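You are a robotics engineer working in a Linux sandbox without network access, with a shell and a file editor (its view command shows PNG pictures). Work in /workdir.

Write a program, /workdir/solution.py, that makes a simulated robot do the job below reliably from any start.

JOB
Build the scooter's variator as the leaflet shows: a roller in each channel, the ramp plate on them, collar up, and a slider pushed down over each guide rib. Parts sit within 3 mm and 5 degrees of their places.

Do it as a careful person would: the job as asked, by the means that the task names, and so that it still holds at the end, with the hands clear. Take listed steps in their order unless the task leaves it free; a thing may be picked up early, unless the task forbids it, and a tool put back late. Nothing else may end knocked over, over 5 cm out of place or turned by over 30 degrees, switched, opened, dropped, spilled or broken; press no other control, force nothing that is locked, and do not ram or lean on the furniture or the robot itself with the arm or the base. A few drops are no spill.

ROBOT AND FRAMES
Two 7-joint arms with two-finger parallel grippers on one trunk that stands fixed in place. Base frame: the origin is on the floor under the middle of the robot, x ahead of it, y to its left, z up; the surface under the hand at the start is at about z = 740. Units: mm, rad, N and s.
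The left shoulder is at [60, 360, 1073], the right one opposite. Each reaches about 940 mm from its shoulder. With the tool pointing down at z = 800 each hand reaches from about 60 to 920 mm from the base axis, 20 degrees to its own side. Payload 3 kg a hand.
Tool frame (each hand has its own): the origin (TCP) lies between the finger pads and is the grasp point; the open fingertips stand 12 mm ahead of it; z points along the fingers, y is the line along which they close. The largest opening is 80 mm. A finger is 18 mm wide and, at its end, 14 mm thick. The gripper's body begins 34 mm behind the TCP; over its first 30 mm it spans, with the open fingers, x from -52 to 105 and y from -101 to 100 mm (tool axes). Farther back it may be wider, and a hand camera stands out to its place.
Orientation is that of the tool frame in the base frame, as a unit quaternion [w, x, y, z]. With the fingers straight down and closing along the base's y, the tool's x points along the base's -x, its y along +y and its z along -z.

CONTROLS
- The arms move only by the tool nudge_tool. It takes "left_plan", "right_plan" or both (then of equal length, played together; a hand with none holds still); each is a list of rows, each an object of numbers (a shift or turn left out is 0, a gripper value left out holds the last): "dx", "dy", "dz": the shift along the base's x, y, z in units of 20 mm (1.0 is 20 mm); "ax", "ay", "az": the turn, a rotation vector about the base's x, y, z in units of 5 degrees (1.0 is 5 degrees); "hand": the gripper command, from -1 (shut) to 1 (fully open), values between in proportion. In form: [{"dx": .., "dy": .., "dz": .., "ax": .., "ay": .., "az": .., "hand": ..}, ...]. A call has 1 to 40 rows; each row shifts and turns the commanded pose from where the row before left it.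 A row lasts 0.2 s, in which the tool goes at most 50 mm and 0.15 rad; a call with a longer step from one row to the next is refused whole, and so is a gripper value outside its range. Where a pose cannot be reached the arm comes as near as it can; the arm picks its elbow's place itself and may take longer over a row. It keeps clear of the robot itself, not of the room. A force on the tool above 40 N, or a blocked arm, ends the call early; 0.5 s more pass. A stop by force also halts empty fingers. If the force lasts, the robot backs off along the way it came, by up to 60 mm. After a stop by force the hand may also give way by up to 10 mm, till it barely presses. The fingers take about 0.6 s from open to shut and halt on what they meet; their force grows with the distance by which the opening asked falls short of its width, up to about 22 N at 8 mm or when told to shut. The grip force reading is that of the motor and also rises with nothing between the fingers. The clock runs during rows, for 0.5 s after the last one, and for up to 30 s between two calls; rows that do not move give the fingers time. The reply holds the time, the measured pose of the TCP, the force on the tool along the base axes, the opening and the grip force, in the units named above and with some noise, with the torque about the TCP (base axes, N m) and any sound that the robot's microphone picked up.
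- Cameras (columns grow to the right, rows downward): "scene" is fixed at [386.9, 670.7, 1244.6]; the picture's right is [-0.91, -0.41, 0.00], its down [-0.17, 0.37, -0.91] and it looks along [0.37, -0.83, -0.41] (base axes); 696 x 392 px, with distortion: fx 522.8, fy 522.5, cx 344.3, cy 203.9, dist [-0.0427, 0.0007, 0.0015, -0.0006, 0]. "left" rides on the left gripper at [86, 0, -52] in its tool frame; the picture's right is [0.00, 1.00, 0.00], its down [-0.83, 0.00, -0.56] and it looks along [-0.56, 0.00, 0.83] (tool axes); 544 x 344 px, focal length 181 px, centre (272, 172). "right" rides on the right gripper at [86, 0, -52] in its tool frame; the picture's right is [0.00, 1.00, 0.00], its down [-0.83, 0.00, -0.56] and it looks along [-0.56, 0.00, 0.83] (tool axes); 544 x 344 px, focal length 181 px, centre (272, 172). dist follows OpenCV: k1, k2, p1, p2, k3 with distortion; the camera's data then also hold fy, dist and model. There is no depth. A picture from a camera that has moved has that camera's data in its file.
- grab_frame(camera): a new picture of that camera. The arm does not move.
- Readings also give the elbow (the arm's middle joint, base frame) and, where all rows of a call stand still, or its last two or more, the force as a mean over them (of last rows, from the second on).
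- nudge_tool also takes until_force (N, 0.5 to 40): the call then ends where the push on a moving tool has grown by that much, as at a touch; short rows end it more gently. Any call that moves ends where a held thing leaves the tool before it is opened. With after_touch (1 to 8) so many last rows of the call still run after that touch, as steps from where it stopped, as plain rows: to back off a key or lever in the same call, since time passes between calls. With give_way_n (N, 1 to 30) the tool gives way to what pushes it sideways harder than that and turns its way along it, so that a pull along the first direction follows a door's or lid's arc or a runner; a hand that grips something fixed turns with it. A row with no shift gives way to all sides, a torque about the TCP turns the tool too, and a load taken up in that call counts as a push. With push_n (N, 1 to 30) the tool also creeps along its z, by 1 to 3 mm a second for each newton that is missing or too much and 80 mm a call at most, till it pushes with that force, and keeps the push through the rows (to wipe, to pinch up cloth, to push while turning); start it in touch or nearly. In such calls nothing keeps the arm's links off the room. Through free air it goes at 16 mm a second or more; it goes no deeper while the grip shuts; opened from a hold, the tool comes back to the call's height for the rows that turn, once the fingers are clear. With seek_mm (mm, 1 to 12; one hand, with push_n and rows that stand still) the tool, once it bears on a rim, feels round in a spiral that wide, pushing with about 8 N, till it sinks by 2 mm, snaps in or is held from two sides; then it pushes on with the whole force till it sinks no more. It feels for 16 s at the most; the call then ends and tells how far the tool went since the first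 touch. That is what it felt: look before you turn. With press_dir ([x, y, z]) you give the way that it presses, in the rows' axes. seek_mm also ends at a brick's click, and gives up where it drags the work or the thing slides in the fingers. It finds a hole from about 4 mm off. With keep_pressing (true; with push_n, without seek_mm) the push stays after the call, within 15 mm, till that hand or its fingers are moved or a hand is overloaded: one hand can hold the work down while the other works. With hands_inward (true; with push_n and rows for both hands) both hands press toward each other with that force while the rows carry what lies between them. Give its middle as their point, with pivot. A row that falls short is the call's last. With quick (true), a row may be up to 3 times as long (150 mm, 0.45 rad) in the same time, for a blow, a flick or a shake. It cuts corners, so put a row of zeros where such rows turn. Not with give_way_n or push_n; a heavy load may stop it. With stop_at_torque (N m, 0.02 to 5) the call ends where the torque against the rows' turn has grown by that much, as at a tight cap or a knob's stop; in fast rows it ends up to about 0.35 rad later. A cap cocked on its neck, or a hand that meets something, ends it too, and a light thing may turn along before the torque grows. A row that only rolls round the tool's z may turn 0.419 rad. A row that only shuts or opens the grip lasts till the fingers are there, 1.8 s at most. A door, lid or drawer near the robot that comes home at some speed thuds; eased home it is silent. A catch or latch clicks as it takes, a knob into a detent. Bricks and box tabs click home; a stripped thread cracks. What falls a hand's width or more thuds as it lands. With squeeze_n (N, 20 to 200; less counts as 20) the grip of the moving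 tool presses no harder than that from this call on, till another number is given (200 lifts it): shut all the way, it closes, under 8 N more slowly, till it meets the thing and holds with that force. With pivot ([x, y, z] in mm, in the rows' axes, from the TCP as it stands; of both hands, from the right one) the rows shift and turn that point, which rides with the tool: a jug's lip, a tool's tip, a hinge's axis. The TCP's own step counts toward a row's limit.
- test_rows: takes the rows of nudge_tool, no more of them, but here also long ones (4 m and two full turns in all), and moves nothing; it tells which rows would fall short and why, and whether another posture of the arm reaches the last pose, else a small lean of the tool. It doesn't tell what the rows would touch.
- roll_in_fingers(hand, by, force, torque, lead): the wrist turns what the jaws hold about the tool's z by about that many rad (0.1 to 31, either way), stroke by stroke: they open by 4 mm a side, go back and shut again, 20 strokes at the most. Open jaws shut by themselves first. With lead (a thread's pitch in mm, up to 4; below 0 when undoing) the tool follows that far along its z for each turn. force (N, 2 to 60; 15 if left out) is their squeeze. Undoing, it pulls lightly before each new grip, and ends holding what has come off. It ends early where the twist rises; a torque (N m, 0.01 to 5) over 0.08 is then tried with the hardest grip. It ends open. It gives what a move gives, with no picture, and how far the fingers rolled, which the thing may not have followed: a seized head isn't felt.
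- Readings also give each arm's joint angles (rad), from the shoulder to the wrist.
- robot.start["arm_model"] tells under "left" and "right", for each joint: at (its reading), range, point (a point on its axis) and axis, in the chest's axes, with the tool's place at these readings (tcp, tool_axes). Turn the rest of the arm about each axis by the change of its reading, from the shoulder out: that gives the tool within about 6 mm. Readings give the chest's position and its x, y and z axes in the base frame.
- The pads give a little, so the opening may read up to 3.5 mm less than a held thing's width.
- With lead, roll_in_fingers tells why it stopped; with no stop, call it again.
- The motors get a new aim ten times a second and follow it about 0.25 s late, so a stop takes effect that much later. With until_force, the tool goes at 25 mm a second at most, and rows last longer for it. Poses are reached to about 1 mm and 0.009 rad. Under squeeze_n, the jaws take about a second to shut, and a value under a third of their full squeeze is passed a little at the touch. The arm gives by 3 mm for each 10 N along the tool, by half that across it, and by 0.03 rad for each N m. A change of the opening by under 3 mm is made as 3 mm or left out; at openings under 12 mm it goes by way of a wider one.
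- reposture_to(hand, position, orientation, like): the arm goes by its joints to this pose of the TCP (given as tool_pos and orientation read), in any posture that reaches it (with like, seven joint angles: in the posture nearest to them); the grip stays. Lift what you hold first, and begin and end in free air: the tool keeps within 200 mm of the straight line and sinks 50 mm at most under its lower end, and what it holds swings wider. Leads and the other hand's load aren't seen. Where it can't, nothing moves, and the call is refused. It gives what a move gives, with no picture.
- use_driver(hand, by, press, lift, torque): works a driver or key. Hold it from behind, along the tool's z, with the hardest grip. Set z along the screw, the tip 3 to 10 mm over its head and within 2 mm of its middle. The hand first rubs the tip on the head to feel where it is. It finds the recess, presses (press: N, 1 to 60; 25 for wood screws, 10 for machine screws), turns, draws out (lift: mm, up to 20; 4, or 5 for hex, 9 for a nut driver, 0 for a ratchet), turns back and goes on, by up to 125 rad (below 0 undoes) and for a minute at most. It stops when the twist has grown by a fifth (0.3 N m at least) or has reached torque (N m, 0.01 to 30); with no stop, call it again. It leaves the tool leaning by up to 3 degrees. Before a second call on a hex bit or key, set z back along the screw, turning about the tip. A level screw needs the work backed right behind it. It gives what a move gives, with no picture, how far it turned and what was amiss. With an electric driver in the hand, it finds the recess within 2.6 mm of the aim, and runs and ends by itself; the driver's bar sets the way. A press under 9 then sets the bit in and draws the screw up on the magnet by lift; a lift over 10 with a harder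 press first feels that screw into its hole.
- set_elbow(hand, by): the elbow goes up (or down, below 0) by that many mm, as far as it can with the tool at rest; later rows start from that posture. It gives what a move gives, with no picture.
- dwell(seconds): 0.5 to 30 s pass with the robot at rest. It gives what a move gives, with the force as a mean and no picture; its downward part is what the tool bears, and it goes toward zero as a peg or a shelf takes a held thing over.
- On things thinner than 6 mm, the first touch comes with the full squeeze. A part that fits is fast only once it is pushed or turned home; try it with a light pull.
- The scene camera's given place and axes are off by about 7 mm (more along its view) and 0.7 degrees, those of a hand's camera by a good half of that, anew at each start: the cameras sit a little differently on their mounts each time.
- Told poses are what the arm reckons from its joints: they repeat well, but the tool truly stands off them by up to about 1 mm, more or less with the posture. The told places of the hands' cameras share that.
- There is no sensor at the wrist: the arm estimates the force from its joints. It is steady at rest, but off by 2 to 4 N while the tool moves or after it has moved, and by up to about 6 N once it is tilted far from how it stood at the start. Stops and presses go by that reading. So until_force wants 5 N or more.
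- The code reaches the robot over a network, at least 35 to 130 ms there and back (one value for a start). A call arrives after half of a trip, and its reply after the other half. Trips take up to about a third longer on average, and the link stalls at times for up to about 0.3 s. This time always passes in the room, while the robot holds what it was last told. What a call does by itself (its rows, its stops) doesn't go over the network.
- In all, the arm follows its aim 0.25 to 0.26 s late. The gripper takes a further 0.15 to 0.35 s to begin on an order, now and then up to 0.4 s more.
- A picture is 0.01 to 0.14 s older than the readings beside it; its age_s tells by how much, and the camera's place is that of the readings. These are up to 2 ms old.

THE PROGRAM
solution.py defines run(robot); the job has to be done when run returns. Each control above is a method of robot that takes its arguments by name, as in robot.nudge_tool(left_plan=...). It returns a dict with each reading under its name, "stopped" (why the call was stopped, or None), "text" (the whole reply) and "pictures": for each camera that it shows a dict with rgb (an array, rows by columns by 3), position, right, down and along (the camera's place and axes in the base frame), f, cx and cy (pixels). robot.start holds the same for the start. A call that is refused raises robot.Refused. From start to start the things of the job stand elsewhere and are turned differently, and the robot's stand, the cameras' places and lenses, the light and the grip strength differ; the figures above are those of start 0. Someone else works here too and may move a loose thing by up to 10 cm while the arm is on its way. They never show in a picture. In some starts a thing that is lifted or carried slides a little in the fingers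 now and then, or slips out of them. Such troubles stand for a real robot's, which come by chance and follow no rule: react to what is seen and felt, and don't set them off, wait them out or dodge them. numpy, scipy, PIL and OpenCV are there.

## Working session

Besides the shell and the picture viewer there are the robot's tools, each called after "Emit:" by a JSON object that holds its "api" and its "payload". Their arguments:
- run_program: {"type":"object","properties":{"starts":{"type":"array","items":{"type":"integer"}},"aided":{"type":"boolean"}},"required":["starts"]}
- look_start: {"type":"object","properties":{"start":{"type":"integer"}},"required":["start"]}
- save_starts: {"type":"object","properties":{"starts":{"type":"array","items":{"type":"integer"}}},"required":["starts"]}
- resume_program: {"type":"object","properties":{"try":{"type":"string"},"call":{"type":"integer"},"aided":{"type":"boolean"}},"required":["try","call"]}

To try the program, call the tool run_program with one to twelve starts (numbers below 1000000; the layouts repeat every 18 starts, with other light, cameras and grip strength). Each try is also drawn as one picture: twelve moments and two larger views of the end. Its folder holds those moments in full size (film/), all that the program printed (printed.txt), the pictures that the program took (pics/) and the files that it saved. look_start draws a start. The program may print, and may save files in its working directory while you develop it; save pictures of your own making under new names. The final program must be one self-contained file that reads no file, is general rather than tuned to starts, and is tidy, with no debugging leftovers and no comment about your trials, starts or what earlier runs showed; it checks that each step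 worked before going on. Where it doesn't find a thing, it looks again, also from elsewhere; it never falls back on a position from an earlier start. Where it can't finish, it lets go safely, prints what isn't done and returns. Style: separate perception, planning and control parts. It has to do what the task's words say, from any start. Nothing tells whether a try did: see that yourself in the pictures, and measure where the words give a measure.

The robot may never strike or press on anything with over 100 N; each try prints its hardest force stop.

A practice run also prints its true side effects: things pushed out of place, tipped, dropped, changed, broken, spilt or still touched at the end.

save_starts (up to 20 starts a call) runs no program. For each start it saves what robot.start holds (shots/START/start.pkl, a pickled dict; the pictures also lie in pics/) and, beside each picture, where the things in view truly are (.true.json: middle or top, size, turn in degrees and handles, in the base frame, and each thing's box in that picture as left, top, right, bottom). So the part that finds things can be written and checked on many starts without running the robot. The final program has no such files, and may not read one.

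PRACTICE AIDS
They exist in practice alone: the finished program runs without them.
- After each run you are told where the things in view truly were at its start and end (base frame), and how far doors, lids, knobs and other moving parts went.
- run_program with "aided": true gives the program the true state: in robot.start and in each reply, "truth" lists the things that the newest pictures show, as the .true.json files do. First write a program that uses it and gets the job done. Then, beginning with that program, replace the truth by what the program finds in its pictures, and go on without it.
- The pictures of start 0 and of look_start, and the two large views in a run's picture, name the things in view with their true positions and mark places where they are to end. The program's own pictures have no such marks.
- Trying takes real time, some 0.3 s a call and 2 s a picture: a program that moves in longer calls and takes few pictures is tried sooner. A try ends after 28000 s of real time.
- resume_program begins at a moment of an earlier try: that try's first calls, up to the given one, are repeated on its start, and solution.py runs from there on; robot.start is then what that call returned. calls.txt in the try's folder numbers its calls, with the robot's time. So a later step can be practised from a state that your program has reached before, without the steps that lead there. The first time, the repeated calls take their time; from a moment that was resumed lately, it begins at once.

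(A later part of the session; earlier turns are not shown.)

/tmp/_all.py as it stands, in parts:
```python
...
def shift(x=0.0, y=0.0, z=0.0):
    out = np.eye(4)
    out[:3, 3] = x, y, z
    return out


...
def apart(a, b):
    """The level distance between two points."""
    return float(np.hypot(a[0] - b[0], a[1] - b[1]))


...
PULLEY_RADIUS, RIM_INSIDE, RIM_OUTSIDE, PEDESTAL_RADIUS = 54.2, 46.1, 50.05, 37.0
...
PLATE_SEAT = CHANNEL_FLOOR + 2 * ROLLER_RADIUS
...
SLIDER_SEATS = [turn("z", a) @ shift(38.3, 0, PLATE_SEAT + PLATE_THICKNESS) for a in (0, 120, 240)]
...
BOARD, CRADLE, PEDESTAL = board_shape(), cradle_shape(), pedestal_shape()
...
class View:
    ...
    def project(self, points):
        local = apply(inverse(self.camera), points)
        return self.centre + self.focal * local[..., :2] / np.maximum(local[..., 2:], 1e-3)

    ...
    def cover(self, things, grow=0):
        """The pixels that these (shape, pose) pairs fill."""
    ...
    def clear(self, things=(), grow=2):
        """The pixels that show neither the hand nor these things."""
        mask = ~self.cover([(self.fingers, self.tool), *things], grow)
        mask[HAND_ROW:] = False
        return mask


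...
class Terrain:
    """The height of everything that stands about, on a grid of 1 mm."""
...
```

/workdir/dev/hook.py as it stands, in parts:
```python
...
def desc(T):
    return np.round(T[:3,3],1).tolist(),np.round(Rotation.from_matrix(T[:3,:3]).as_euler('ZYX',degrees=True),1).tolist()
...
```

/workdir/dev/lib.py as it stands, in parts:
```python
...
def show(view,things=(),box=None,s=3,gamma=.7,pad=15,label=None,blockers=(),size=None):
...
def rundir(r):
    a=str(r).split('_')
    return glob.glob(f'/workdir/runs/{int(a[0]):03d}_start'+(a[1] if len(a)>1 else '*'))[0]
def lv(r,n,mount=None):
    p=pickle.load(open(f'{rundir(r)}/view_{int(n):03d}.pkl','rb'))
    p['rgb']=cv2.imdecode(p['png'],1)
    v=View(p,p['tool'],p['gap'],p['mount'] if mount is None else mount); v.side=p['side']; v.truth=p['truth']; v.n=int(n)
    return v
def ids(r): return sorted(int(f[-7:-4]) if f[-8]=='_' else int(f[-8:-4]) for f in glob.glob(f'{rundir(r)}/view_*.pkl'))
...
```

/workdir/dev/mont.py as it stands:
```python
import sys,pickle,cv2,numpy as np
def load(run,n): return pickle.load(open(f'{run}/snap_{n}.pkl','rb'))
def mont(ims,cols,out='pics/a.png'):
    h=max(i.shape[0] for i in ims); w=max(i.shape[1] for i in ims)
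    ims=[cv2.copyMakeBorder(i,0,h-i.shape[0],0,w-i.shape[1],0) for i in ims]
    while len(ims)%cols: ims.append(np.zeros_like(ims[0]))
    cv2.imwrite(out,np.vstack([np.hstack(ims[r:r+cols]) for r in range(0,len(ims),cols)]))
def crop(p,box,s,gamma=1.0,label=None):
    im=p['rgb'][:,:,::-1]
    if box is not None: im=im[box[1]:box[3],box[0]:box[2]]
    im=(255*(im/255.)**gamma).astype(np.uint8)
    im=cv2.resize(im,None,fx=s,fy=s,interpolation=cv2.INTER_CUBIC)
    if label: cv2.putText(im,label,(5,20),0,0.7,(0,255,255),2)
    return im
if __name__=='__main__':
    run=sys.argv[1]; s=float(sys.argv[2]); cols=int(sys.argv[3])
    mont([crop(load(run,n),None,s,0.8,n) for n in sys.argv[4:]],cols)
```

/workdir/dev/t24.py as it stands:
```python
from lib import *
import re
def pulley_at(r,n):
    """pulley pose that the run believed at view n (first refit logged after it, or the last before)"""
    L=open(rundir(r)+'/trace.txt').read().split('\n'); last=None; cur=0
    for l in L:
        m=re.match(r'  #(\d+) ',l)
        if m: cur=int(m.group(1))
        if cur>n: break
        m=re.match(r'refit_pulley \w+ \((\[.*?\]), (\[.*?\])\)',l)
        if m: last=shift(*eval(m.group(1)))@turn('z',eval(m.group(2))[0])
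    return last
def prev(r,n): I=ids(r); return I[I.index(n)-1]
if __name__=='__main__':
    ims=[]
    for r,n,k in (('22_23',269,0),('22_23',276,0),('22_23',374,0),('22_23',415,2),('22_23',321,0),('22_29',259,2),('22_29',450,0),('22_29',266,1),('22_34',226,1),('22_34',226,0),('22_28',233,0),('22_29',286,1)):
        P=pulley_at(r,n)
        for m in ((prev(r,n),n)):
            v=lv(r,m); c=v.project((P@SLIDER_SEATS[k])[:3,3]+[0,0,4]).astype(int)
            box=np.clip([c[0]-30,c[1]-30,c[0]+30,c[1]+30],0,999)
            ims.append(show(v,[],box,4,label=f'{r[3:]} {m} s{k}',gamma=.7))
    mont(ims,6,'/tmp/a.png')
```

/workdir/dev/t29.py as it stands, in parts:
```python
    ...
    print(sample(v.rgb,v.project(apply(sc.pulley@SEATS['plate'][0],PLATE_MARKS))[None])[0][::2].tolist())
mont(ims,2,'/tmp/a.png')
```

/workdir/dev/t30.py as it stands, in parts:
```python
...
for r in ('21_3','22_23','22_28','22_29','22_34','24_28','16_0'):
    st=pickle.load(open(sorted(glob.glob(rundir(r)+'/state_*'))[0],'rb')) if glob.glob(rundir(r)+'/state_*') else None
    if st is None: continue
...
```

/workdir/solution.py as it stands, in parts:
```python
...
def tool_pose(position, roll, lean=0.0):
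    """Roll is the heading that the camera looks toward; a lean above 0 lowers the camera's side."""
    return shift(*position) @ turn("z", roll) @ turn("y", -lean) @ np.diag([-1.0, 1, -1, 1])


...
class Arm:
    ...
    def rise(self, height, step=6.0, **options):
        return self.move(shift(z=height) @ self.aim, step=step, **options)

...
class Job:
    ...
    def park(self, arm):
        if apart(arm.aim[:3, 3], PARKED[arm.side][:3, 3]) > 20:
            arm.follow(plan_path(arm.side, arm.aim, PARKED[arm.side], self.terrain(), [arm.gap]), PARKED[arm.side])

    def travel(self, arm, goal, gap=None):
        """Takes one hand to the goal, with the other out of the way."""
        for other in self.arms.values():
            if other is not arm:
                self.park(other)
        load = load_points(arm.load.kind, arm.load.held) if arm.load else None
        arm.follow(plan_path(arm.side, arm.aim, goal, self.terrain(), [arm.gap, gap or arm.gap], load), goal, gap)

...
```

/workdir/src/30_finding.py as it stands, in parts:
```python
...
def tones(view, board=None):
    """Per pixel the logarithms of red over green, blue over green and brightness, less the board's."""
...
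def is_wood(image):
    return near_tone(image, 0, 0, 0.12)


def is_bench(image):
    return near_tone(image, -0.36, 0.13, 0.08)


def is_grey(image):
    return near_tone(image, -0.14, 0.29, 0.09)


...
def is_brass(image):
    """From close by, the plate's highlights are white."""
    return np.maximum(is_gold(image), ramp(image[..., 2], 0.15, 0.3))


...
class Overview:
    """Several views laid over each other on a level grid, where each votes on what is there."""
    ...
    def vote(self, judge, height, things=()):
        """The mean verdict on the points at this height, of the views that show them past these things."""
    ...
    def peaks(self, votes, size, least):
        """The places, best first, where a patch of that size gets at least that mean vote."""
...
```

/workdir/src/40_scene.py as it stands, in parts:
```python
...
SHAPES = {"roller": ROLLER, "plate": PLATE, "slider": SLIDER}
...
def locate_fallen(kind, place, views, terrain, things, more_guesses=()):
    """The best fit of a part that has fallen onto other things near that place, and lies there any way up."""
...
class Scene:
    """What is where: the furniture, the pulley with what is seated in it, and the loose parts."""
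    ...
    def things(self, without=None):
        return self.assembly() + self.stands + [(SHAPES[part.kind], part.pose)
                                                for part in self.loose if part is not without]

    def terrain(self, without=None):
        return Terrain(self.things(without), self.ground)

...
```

```bash
cd /workdir/dev && cat > t31.py <<'E'
from lib import *
ims=[]
for n,p in ((64,(764.8,73.3,763)),(152,(667,-119,763)),(219,(667,-119,763)),(524,(617,0,763))):
    v=lv(26,n); c=v.project(np.array(p,float)).astype(int)
    box=np.clip([c[0]-50,c[1]-50,c[0]+50,c[1]+50],0,999)
    ims.append(show(v,[],box,3,label=n,gamma=.6))
I=ids(26)
for n in (76,160,428,789):
  for m in (I[I.index(n)-1],n):
    v=lv(26,m); c=v.project(np.array([769,0,810.])).astype(int)
    box=np.clip([c[0]-110,c[1]-110,c[0]+110,c[1]+110],0,999)
    ims.append(show(v,[],box,size=300,label=m,gamma=.7))
mont(ims,4,'/tmp/a.png')
E
python t31.py
```

```text
(no output)
```

View /tmp/a.png

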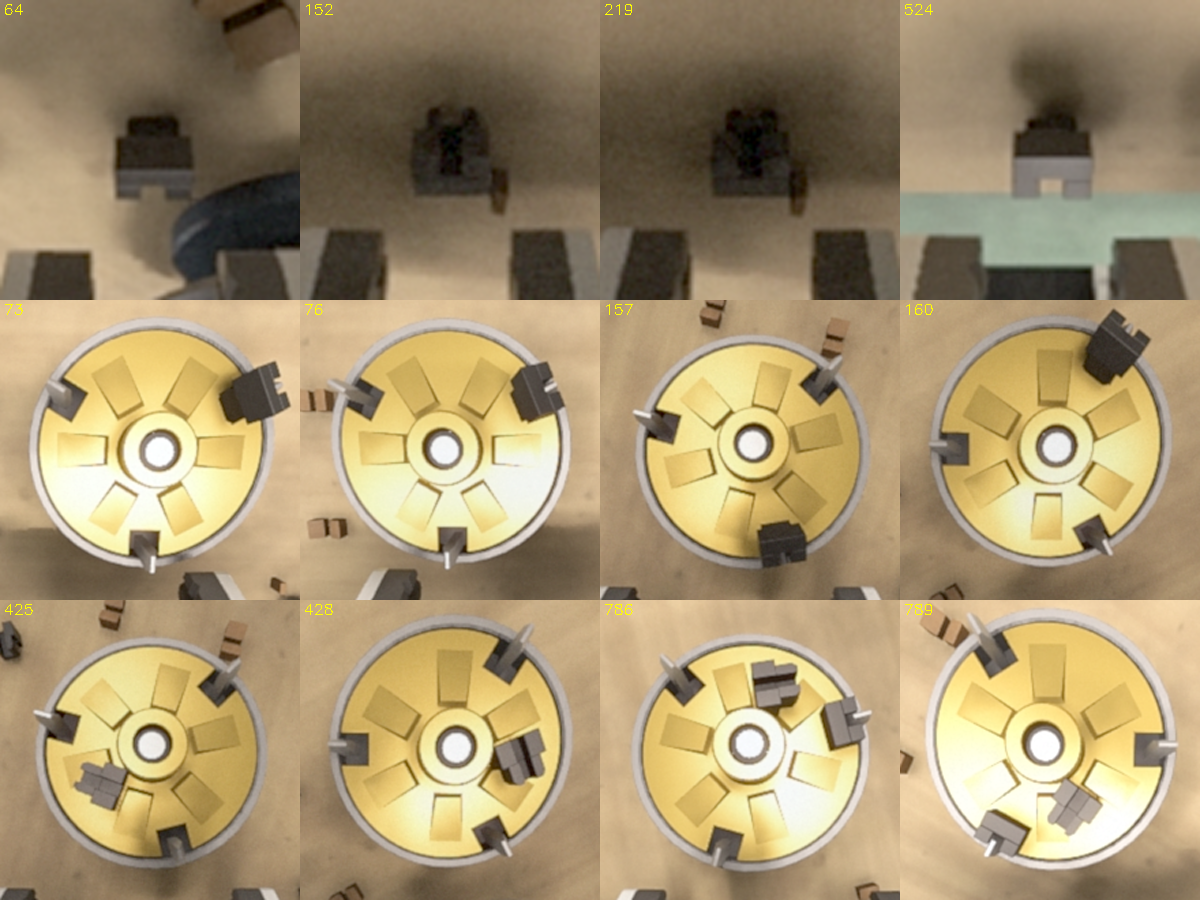

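```bash
cd /workdir/dev && cat > t32.py <<'E'
from t24 import *
import time
I=ids(26)
def scene_at(r,n):
    sc=Scene.__new__(Scene); st=pickle.load(open(sorted(glob.glob(rundir(r)+'/state_*'))[0],'rb'))
    sc.board=st['board']; sc.ground=Terrain([(BOARD,sc.board)]); sc.pulley=pulley_at(r,n); sc.seated=st['seated']; sc.loose=[]; sc.stands=[]
    return sc
if __name__=='__main__':
  for n in (41,76,103,130,160,428,455,482,789):
    V=[lv(26,I[I.index(n)-1]),lv(26,n)]; sc=scene_at(26,n)
    ov=Overview(V,sc.board,sc.pulley[:2,3],(64,64))
    votes=ov.vote(lambda im:1-is_brass(im),sc.pulley[2,3]+PLATE_SEAT+3+8)
    votes*=np.linalg.norm(ov.places-sc.pulley[:2,3],axis=-1)<RIM_INSIDE-2
    print(n,[t['centre'] for t in V[1].truth if 'slider' in t['name'] and t['centre'][2]>800])
    for place,m in ov.peaks(votes,14,0.3)[:5]:
        t=time.time()
        uns=[shift(z=z) @ sc.pulley @ SLIDER_SEATS[k] for k in range(3) for z in range(3, 16, 2) if apart((sc.pulley @ SLIDER_SEATS[k])[:3, 3], place) < 12]
        f=locate_fallen('slider',place,V,sc.terrain(),sc.things(),uns)
        print('   ',place.round(),'%.2f'%m,desc(f.pose),'sup %.2f len %.0f merit %.0f %.1fs'%(f.support,f.length,f.merit,time.time()-t),flush=True)
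E
timeout 560 python -u t32.py
```

```text
41 []
    [787. -33.] 0.84 ([788.02, -30.71, 813.62], [-58.0, 9.9, 4.2]) sup 0.32 len 174 merit -16 3.6s
    [732.   2.] 0.83 ([730.86, 1.29, 813.85], [179.8, -16.5, 0.2]) sup 0.41 len 190 merit 27 3.7s
    [787.  33.] 0.79 ([787.51, 34.62, 810.84], [59.8, -3.6, 1.9]) sup 0.34 len 158 merit -3 3.6s
    [732. -16.] 0.44 ([730.59, -11.78, 816.54], [65.1, -89.7, -132.5]) sup 0.26 len 175 merit -61 4.3s
    [772.  -1.] 0.38 ([767.94, -0.7, 827.25], [-0.8, 83.0, -105.7]) sup 0.38 len 198 merit 17 4.1s
76 [[788.0, -33.0, 817.0]]
    [789. -33.] 0.90 ([787.69, -31.68, 818.12], [-66.5, -3.4, -3.6]) sup 0.49 len 293 merit 82 3.6s
    [732.   2.] 0.81 ([732.01, 1.09, 816.88], [178.5, -3.2, -8.7]) sup 0.39 len 194 merit 21 3.7s
    [787.  33.] 0.77 ([787.42, 34.73, 811.1], [59.6, -3.6, 2.5]) sup 0.36 len 176 merit 5 3.6s
    [732. -16.] 0.45 ([730.21, -11.65, 815.72], [122.2, -86.7, -7.6]) sup 0.27 len 163 merit -47 4.2s
    [774.  -1.] 0.39 ([772.49, 0.11, 826.33], [120.4, 87.8, -57.3]) sup 0.36 len 191 merit 6 4.0s
103 [[788.0, -33.0, 817.0]]
    [789. -32.] 0.89 ([787.75, -31.94, 818.38], [-66.1, -0.4, -3.5]) sup 0.43 len 249 merit 46 3.6s
    [787.  34.] 0.79 ([789.97, 33.17, 811.03], [61.2, -5.7, -2.7]) sup 0.32 len 140 merit -15 3.7s
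    [732.   0.] 0.75 ([731.76, 0.05, 816.6], [-179.0, -4.6, 6.0]) sup 0.38 len 182 merit 16 3.8s
    [771.   0.] 0.31 ([767.92, -1.18, 827.65], [29.9, 85.6, -72.8]) sup 0.35 len 188 merit 1 4.1s
    [732.  20.] 0.31 ([731.49, 15.65, 813.54], [142.6, -84.8, -72.5]) sup 0.23 len 131 merit -69 4.3s
130 [[788.0, -33.0, 817.0]]
    [789. -33.] 0.91 ([787.74, -31.65, 818.08], [-65.4, -2.6, -1.7]) sup 0.49 len 304 merit 88 3.8s
    [732.   2.] 0.82 ([731.22, 1.08, 814.58], [-179.3, -2.3, 3.4]) sup 0.37 len 175 merit 9 3.8s
    [787.  33.] 0.78 ([787.35, 34.57, 811.2], [59.4, -4.4, 2.1]) sup 0.35 len 170 merit -1 3.7s
    [774.  -1.] 0.38 ([772.59, 1.2, 828.41], [109.6, 84.7, -71.7]) sup 0.37 len 242 merit 15 4.1s
    [732. -16.] 0.37 ([729.93, -11.47, 815.52], [137.6, -88.7, -24.6]) sup 0.26 len 159 merit -51 4.4s
160 [[788.0, -33.0, 817.0]]
    [789. -33.] 0.90 ([788.31, -31.83, 818.64], [-65.3, -2.5, 0.1]) sup 0.45 len 261 merit 59 3.8s
    [788.  33.] 0.76 ([787.25, 35.19, 829.47], [150.0, 3.7, -97.5]) sup 0.35 len 238 merit 1 3.7s
    [732.   0.] 0.76 ([730.92, -0.81, 812.74], [179.7, -12.5, 6.9]) sup 0.32 len 144 merit -11 3.8s
428 [[753.0, -20.0, 816.0]]
    [755. -21.] 0.96 ([752.93, -19.87, 815.76], [35.7, -88.7, 137.7]) sup 0.73 len 453 merit 235 4.3s
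    [788.  33.] 0.77 ([788.06, 31.43, 831.62], [-119.8, 7.6, 93.6]) sup 0.35 len 264 merit -3 3.8s
    [788. -34.] 0.77 ([787.03, -35.14, 812.39], [-60.4, -3.9, -1.9]) sup 0.34 len 162 merit -6 3.8s
    [732.   2.] 0.74 ([732.85, 0.8, 817.48], [176.2, 0.6, -8.6]) sup 0.34 len 173 merit -7 3.8s
455 [[753.0, -20.0, 816.0]]
    [755. -20.] 0.96 ([752.99, -19.38, 816.31], [130.3, -89.0, 43.6]) sup 0.78 len 482 merit 266 4.3s
    [786. -32.] 0.84 ([782.68, -27.66, 826.95], [-151.0, 2.1, 95.8]) sup 0.34 len 226 merit -4 4.0s
    [732.   2.] 0.82 ([732.04, 0.81, 817.43], [-179.5, -2.0, 11.3]) sup 0.38 len 186 merit 14 4.0s
    [788.  34.] 0.79 ([784.14, 35.21, 827.22], [-120.1, 5.2, 87.4]) sup 0.34 len 269 merit -9 3.8s
    [732. -16.] 0.44 ([736.58, -13.55, 816.27], [168.9, 86.1, 178.8]) sup 0.27 len 129 merit -38 4.3s
482 [[753.0, -20.0, 816.0]]
    [754. -21.] 0.96 ([752.97, -19.62, 816.67], [-177.8, -89.1, -8.6]) sup 0.75 len 431 merit 229 4.2s
    [788. -34.] 0.80 ([789.21, -33.23, 814.63], [-59.9, -2.7, 4.6]) sup 0.32 len 168 merit -18 3.8s
    [788.  33.] 0.79 ([787.6, 34.28, 811.76], [60.2, -4.8, 4.3]) sup 0.32 len 136 merit -13 3.7s
    [732.   0.] 0.72 ([731.74, 0.33, 816.77], [-179.2, -5.6, 5.3]) sup 0.39 len 184 merit 19 3.8s
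    [771.   0.] 0.33 ([768.03, -1.38, 828.35], [10.1, 86.9, -94.2]) sup 0.35 len 169 merit 1 4.1s
789 [[732.0, 0.0, 810.0], [754.0, -20.0, 816.0]]
    [755. -20.] 0.97 ([753.81, -19.85, 815.71], [18.8, -87.7, 154.5]) sup 0.74 len 455 merit 239 4.1s
    [732.  -1.] 0.91 ([731.35, 0.01, 810.07], [-179.9, 0.3, 0.6]) sup 0.72 len 261 merit 135 3.6s
    [786. -34.] 0.82 ([787.45, -31.75, 830.82], [120.0, 6.9, -95.0]) sup 0.33 len 263 merit -15 3.5s
    [788.  34.] 0.78 ([788.15, 36.4, 830.5], [149.7, 2.8, 85.7]) sup 0.36 len 221 merit 6 3.6s
    [773.  -2.] 0.39 ([770.1, -0.76, 827.89], [148.5, 85.7, 86.3]) sup 0.34 len 178 merit -6 4.0s
```

```bash
cd /workdir/dev && cat > t33.py <<'E'
from t24 import *
def cases(r):
    L=open(rundir(r)+'/trace.txt').read().split('\n'); kind=None
    for l in L:
        m=re.match(r'  #(\d+) look',l)
        if m: n=int(m.group(1))
        m=re.match(r'plan_leg === (\w+)',l)
        if m: kind=m.group(1)
        m=re.match(r'confirm (\w+) \((\[.*?\]), (\[.*?\])\) sup (\S+)',l)
        if m:
            T=shift(*eval(m.group(2))); T[:3,:3]=Rotation.from_euler('ZYX',eval(m.group(3)),degrees=True).as_matrix()
            yield n,kind,T,float(m.group(4))
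if __name__=='__main__':
  for r in ('26','22_23','22_28','22_29','22_34','21_3'):
    st=pickle.load(open(sorted(glob.glob(rundir(r)+'/state_*'))[0],'rb'))
    for n,kind,T,sup in cases(r):
        if kind!='slider' and sup>0.5: continue
        v=lv(r,n); im=tones(v,st['board']); out=[]
        for d in (0,22,-22):
            m=cv2.erode(np.uint8(v.cover([(SHAPES[kind],shift(*(d*v.tool[:3,1]))@T)])&v.clear()),np.ones((3,3)))>0
            px=im[m]
            out.append((np.median(px,0).astype(float).round(2).tolist(),round(float((is_wood(px)+is_bench(px)).mean()),2),round(float(is_grey(px).mean()),2)) if len(px) else None)
        print(r,n,kind,sup,*out)
E
timeout 560 python -u t33.py
```

```text
26 64 slider 0.73 ([0.02, 0.05, -2.01], 0.58, 0.2) ([0.03, -0.04, -1.21], 0.81, 0.06) ([0.01, -0.03, 0.09], 1.0, 0.0)
26 152 slider 0.25 ([-0.03, 0.13, -2.24], 0.42, 0.08) ([0.02, -0.05, -1.12], 1.0, 0.0) ([0.03, -0.09, -1.31], 0.88, 0.0)
26 190 slider 0.43 ([-0.07, 0.2, -0.97], 0.19, 0.49) ([-0.01, -0.36, 0.26], 0.01, 0.03) ([0.01, -0.43, -0.03], 0.06, 0.12)
26 219 slider 0.19 ([-0.04, 0.12, -2.42], 0.46, 0.12) ([0.02, -0.08, -1.22], 0.86, 0.0) ([0.03, -0.11, -1.3], 0.8, 0.0)
26 262 slider 0.21 ([-0.03, 0.13, -2.39], 0.46, 0.12) ([0.03, -0.1, -1.33], 0.68, 0.0) ([0.03, -0.09, -1.27], 0.82, 0.0)
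26 301 slider 0.26 ([-0.02, 0.12, -2.25], 0.47, 0.1) ([0.03, -0.09, -1.32], 0.81, 0.0) ([0.03, -0.07, -1.12], 0.97, 0.0)
26 340 slider 0.3 ([-0.03, 0.14, -2.27], 0.4, 0.11) ([0.03, -0.09, -1.3], 0.84, 0.0) ([0.02, -0.06, -1.1], 0.99, 0.0)
26 378 slider 0.29 ([-0.03, 0.12, -2.27], 0.49, 0.09) ([0.03, -0.09, -1.31], 0.83, 0.0) ([0.03, -0.06, -1.14], 0.98, 0.0)
26 416 slider 0.32 ([-0.03, 0.1, -2.22], 0.52, 0.1) ([0.03, -0.08, -1.28], 0.91, 0.0) ([0.03, -0.05, -1.1], 1.0, 0.0)
26 505 slider 0.62 ([-0.12, 0.28, -0.84], 0.06, 0.87) ([0.01, -0.01, -0.15], 1.0, 0.0) ([0.02, -0.01, -0.42], 1.0, 0.0)
26 524 slider 0.72 ([-0.06, 0.18, -1.11], 0.4, 0.47) ([0.0, 0.02, -0.52], 0.96, 0.0) ([0.0, 0.01, -0.3], 0.96, 0.0)
26 622 slider 0.27 ([0.06, 0.09, -2.07], 0.29, 0.04) ([0.03, -0.48, -0.2], 0.01, 0.01) ([0.03, -0.49, -0.27], 0.02, 0.01)
26 719 slider 0.72 ([-0.07, 0.22, -0.95], 0.22, 0.54) ([0.02, -0.02, -0.43], 1.0, 0.0) ([0.0, -0.02, -0.26], 1.0, 0.0)
26 737 slider 0.66 ([-0.08, 0.23, -0.99], 0.19, 0.61) ([0.02, 0.01, -0.49], 1.0, 0.0) ([0.0, -0.0, -0.23], 1.0, 0.0)
26 755 slider 0.6 ([-0.11, 0.27, -0.61], 0.13, 0.82) ([-0.02, 0.01, 0.01], 1.0, 0.0) ([-0.01, 0.01, 0.02], 1.0, 0.0)
26 775 slider 0.74 ([-0.03, 0.13, -1.5], 0.49, 0.34) ([0.0, -0.03, -0.04], 1.0, 0.0) ([-0.35, 0.11, -0.26], 0.95, 0.0)
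22_23 231 slider 0.66 ([-0.0, 0.03, -2.3], 0.58, 0.22) ([-0.02, 0.03, -0.78], 0.94, 0.0) ([-0.02, 0.03, -0.73], 0.97, 0.0)
22_23 252 slider 0.78 ([-0.05, 0.16, -1.8], 0.36, 0.35) ([0.01, -0.01, -0.42], 1.0, 0.0) ([0.01, -0.02, -0.15], 1.0, 0.0)
22_23 306 slider 0.74 ([-0.09, 0.21, -1.83], 0.15, 0.54) ([0.02, -0.37, 0.03], 0.06, 0.16) ([0.04, -0.46, -0.5], 0.02, 0.26)
22_23 350 slider 0.74 ([-0.07, 0.19, -2.11], 0.26, 0.41) ([0.02, 0.01, -0.38], 1.0, 0.0) ([-0.0, 0.01, -0.62], 1.0, 0.0)
22_23 404 slider 0.39 ([-0.13, 0.13, -0.37], 0.43, 0.28) ([-0.33, 0.1, -0.27], 0.59, 0.33) ([0.04, -0.45, -0.23], 0.2, 0.05)
22_23 437 slider 0.68 ([-0.15, 0.27, -1.04], 0.2, 0.64) ([-0.3, 0.17, -1.14], 0.89, 0.0) ([-0.28, 0.16, -0.9], 0.65, 0.0)
22_23 460 slider 0.77 ([0.16, -0.18, -2.59], 0.16, 0.0) ([0.02, 0.01, -0.09], 0.9, 0.04) ([0.01, -0.0, 0.01], 1.0, 0.0)
22_23 478 slider 0.6 ([-0.06, 0.1, -2.44], 0.39, 0.15) ([-0.0, -0.01, -0.65], 0.97, 0.0) ([-0.02, 0.03, -0.62], 0.96, 0.0)
22_28 238 slider 0.64 ([0.0, 0.08, -2.01], 0.49, 0.25) ([0.02, -0.04, -1.18], 0.83, 0.05) ([0.02, -0.03, 0.0], 1.0, 0.0)
22_28 260 slider 0.62 ([-0.03, 0.14, -1.7], 0.48, 0.22) ([0.02, -0.01, -0.74], 1.0, 0.0) ([0.02, -0.01, -0.8], 1.0, 0.0)
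22_28 281 slider 0.51 ([-0.02, 0.01, -1.31], 0.71, 0.07) ([-0.16, 0.27, 1.07], 0.28, 0.64) ([-0.15, 0.27, 1.09], 0.16, 0.75)
22_28 301 slider 0.7 ([-0.01, 0.08, -1.86], 0.65, 0.14) ([0.03, -0.03, -0.49], 1.0, 0.0) ([0.02, -0.02, -0.31], 1.0, 0.0)
22_29 242 slider 0.72 ([-0.02, 0.11, -1.38], 0.38, 0.33) ([-0.0, -0.0, 0.04], 1.0, 0.0) ([0.02, 0.0, -0.19], 1.0, 0.0)
22_29 269 slider 0.58 ([-0.02, 0.11, -1.55], 0.54, 0.27) ([0.02, -0.03, -0.3], 1.0, 0.0) ([0.02, 0.01, -0.34], 1.0, 0.0)
22_29 298 slider 0.41 ([-0.06, 0.11, -2.04], 0.52, 0.16) ([0.01, -0.03, -0.75], 1.0, 0.0) ([0.02, -0.08, -1.11], 0.99, 0.0)
22_29 346 slider 0.18 ([-0.09, 0.16, -2.02], 0.36, 0.37) ([0.02, -0.06, -0.9], 0.95, 0.0) ([0.03, -0.12, -1.11], 0.85, 0.0)
22_29 384 slider 0.5 ([-0.08, 0.12, -1.49], 0.39, 0.16) ([-0.01, 0.01, 0.33], 0.92, 0.0) ([-0.06, 0.02, 0.35], 0.91, 0.01)
22_29 403 slider 0.37 ([-0.12, 0.27, -0.86], 0.03, 0.92) ([0.01, -0.01, -0.21], 1.0, 0.0) ([0.02, 0.01, -0.29], 1.0, 0.0)
22_29 424 slider 0.53 ([-0.09, 0.21, -1.49], 0.28, 0.45) ([-0.01, 0.01, -0.17], 0.95, 0.0) ([-0.01, 0.01, -0.24], 0.95, 0.0)
22_29 479 slider 0.16 ([-0.07, 0.09, -1.69], 0.33, 0.29) ([-0.21, 0.11, -0.31], 0.75, 0.17) ([0.05, -0.61, -0.95], 0.0, 0.0)
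22_29 514 slider 0.7 ([0.01, 0.01, -1.57], 0.22, 0.28) ([0.02, 0.0, -0.33], 0.48, 0.13) ([0.01, -0.01, -0.4], 0.41, 0.11)
22_29 540 slider 0.69 ([0.01, 0.08, -1.61], 0.54, 0.19) ([0.02, -0.02, -0.06], 1.0, 0.0) ([0.01, 0.01, -0.33], 1.0, 0.0)
22_34 229 slider 0.84 ([-0.09, 0.05, -1.74], 0.39, 0.3) ([0.01, -0.02, -0.12], 1.0, 0.0) ([0.02, -0.02, -0.37], 1.0, 0.0)
22_34 252 slider 0.78 ([-0.08, 0.2, -1.7], 0.25, 0.45) ([-0.31, 0.15, -0.53], 0.98, 0.0) ([0.01, 0.01, -0.32], 0.92, 0.0)
22_34 274 slider 0.68 ([-0.08, 0.19, -1.26], 0.32, 0.45) ([0.02, -0.0, -0.51], 1.0, 0.0) ([0.02, -0.02, -0.54], 0.98, 0.0)
22_34 293 slider 0.77 ([-0.04, 0.17, -1.73], 0.37, 0.36) ([0.01, 0.02, -0.39], 1.0, 0.0) ([0.01, 0.0, -0.39], 1.0, 0.0)
22_34 312 slider 0.77 ([0.11, -0.1, -2.58], 0.33, 0.0) ([0.0, 0.01, -0.1], 0.87, 0.09) ([0.0, 0.0, -0.01], 1.0, 0.0)
22_34 330 slider 0.78 ([-0.04, 0.1, -1.56], 0.51, 0.29) ([0.01, 0.01, -0.24], 1.0, 0.0) ([-0.37, 0.11, -0.43], 0.95, 0.0)
21_3 335 slider 0.51 ([-0.07, 0.12, -1.95], 0.39, 0.25) ([-0.32, 0.1, -0.57], 0.74, 0.16) ([0.01, -0.01, -0.0], 1.0, 0.0)
21_3 366 slider 0.67 ([-0.02, 0.19, -1.81], 0.25, 0.37) ([0.01, 0.02, -0.03], 1.0, 0.0) ([0.01, -0.0, -0.15], 0.95, 0.0)
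21_3 386 slider 0.7 ([-0.06, 0.1, -2.21], 0.33, 0.18) ([0.01, -0.03, -0.66], 1.0, 0.0) ([0.01, -0.0, -0.42], 1.0, 0.0)
```

```bash
cd /workdir && cat src/[0-8]*.py > solution.py && cat >> solution.py <<'E'
def run(robot):
    job=Job(robot)
    def pr(a,t): print(t,a.side,a.readings['time'],a.readings[f'{a.side}_tool_pos'],a.readings[f'{a.side}_joint angles'],a.readings[f'{a.side}_elbow'],a.readings['stopped'])
    a=job.arms['right']; a.rise(60)
    job.park(a); pr(a,'parked')
    for s,a in job.arms.items():
        import time; t=time.time()
        r=robot.dwell(seconds=0.5)
        try:
            a.readings=robot.reposture_to(hand=s,position=r[f'{s}_tool_pos'],orientation=r[f'{s}_orientation'],like=[0,0,0,2.1,0,1.05,0]); pr(a,'reposture %.1f'%(time.time()-t))
            print([l for l in a.readings['text'].split('\n') if not l.startswith(('left_','right_','chest'))])
        except robot.Refused as e: print('refused',e)
        a.aim=a.pose
    for s,y in (('left',1),('right',-1)):
        a=job.arms[s]
        for p,roll,lean in (((671,70*y,900),0,-20),((748,260*y,900),180,-25),((748,70*y,900),180,-25),((720,-56*y,900),-150*y,-25),((780,67*y,900),75*y,-35)):
            job.travel(a,tool_pose(p,roll,lean)); pr(a,'at')
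        job.park(a); pr(a,'parked')
E
```

```text
(no output)
```

Emit:
{"api": "resume_program", "payload": {"try": "026_start28", "call": 1045, "aided": true}}

```text
start 28: the program ran to its end; ended at 2576 s after 18 calls; force stops 0; side effects: none; picture: runs/028_start28/film.png
truly, at the start (base frame, mm): roller weight middle [799.0, 205.0, 768.0], turned -90.0 degrees; roller weight middle [799.0, 150.0, 768.0], turned -90.0 degrees; roller weight middle [799.0, 95.0, 768.0], turned -90.0 degrees; roller weight middle [719.0, 205.0, 768.0], turned -90.0 degrees; roller weight middle [719.0, 150.0, 768.0], turned -90.0 degrees; roller weight middle [719.0, 95.0, 768.0], turned -90.0 degrees; ramp plate middle [804.0, -165.0, 771.0], turned -50.0 degrees; guide slider middle [765.0, 72.0, 762.0], turned -124.0 degrees; guide slider middle [667.0, -119.0, 762.0], turned -172.0 degrees; guide slider middle [887.0, -46.0, 762.0], turned -33.0 degrees; variator pulley middle [769.0, 0.0, 799.0], turned -90.0 degrees; variator board middle [744.0, 0.0, 780.0], turned -90.0 degrees
truly, at the end (base frame, mm): ramp plate middle [769.0, 0.0, 814.0], turned 25.0 degrees; guide slider middle [705.0, 0.0, 762.0], turned 180.0 degrees; guide slider middle [716.0, -32.0, 762.0], turned -66.0 degrees; guide slider middle [887.0, -46.0, 762.0], turned -33.0 degrees
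parked right 2510.3 [440.2, -299.7, 1061.0] [-1.054, -1.019, 1.011, 2.524, 0.831, 1.408, -0.536] [-1.0, -111.0, 1276.0] None
reposture 1.7 left 2514.1 [439.3, 299.7, 1059.6] [0.082, -0.496, 0.073, 2.597, 0.035, 1.035, 0.127] [-18.1, 360.0, 1390.1] None
['time: 2514.1']
reposture 2.0 right 2517.9 [439.5, -299.7, 1061.2] [0.079, -0.492, 0.072, 2.59, 0.051, 1.045, 0.112] [-17.0, -359.9, 1390.1] None
['time: 2517.9']
at left 2522.2 [670.9, 70.3, 899.4] [0.274, 0.799, 0.187, 1.288, 0.01, 1.386, 0.421] [328.1, 268.9, 1235.1] None
at left 2529.2 [748.5, 259.3, 899.7] [-0.326, 0.595, 0.468, 1.899, -0.834, 0.361, -2.388] [297.2, 401.1, 1292.9] None
at left 2532.0 [748.0, 69.8, 899.8] [0.021, 0.721, 0.445, 1.653, -0.876, 0.545, -2.136] [324.0, 318.8, 1261.0] None
at left 2534.8 [719.7, -55.3, 900.3] [0.403, 0.88, 0.337, 1.267, -0.806, 0.986, -1.564] [319.1, 220.2, 1214.1] None
at left 2542.0 [780.2, 67.4, 900.0] [0.223, 0.972, 0.058, 1.068, 0.616, 1.185, 1.3] [358.9, 287.2, 1183.0] None
parked left 2547.2 [439.8, 299.7, 1059.9] [0.209, -0.492, -0.051, 2.594, -0.024, 1.037, 0.173] [-14.0, 379.9, 1390.1] None
at right 2551.4 [671.0, -69.4, 899.7] [0.271, 0.792, 0.195, 1.302, 0.002, 1.37, 0.431] [326.8, -269.0, 1237.0] None
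at right 2558.4 [748.3, -261.0, 900.3] [-0.34, 0.597, 0.48, 1.901, -0.833, 0.36, -2.395] [297.0, -404.0, 1293.1] None
at right 2561.2 [748.2, -69.3, 900.2] [0.023, 0.723, 0.449, 1.648, -0.883, 0.557, -2.128] [323.9, -318.0, 1261.0] None
at right 2564.0 [719.5, 56.2, 900.1] [0.403, 0.878, 0.337, 1.276, -0.822, 0.976, -1.552] [318.8, -220.0, 1215.0] None
at right 2571.2 [780.8, -67.6, 900.3] [0.227, 0.972, 0.058, 1.065, 0.607, 1.183, 1.307] [358.8, -286.0, 1183.1] None
parked right 2576.2 [440.2, -300.4, 1059.1] [0.204, -0.489, -0.049, 2.595, -0.019, 1.035, 0.169] [-13.9, -379.1, 1391.1] None
```

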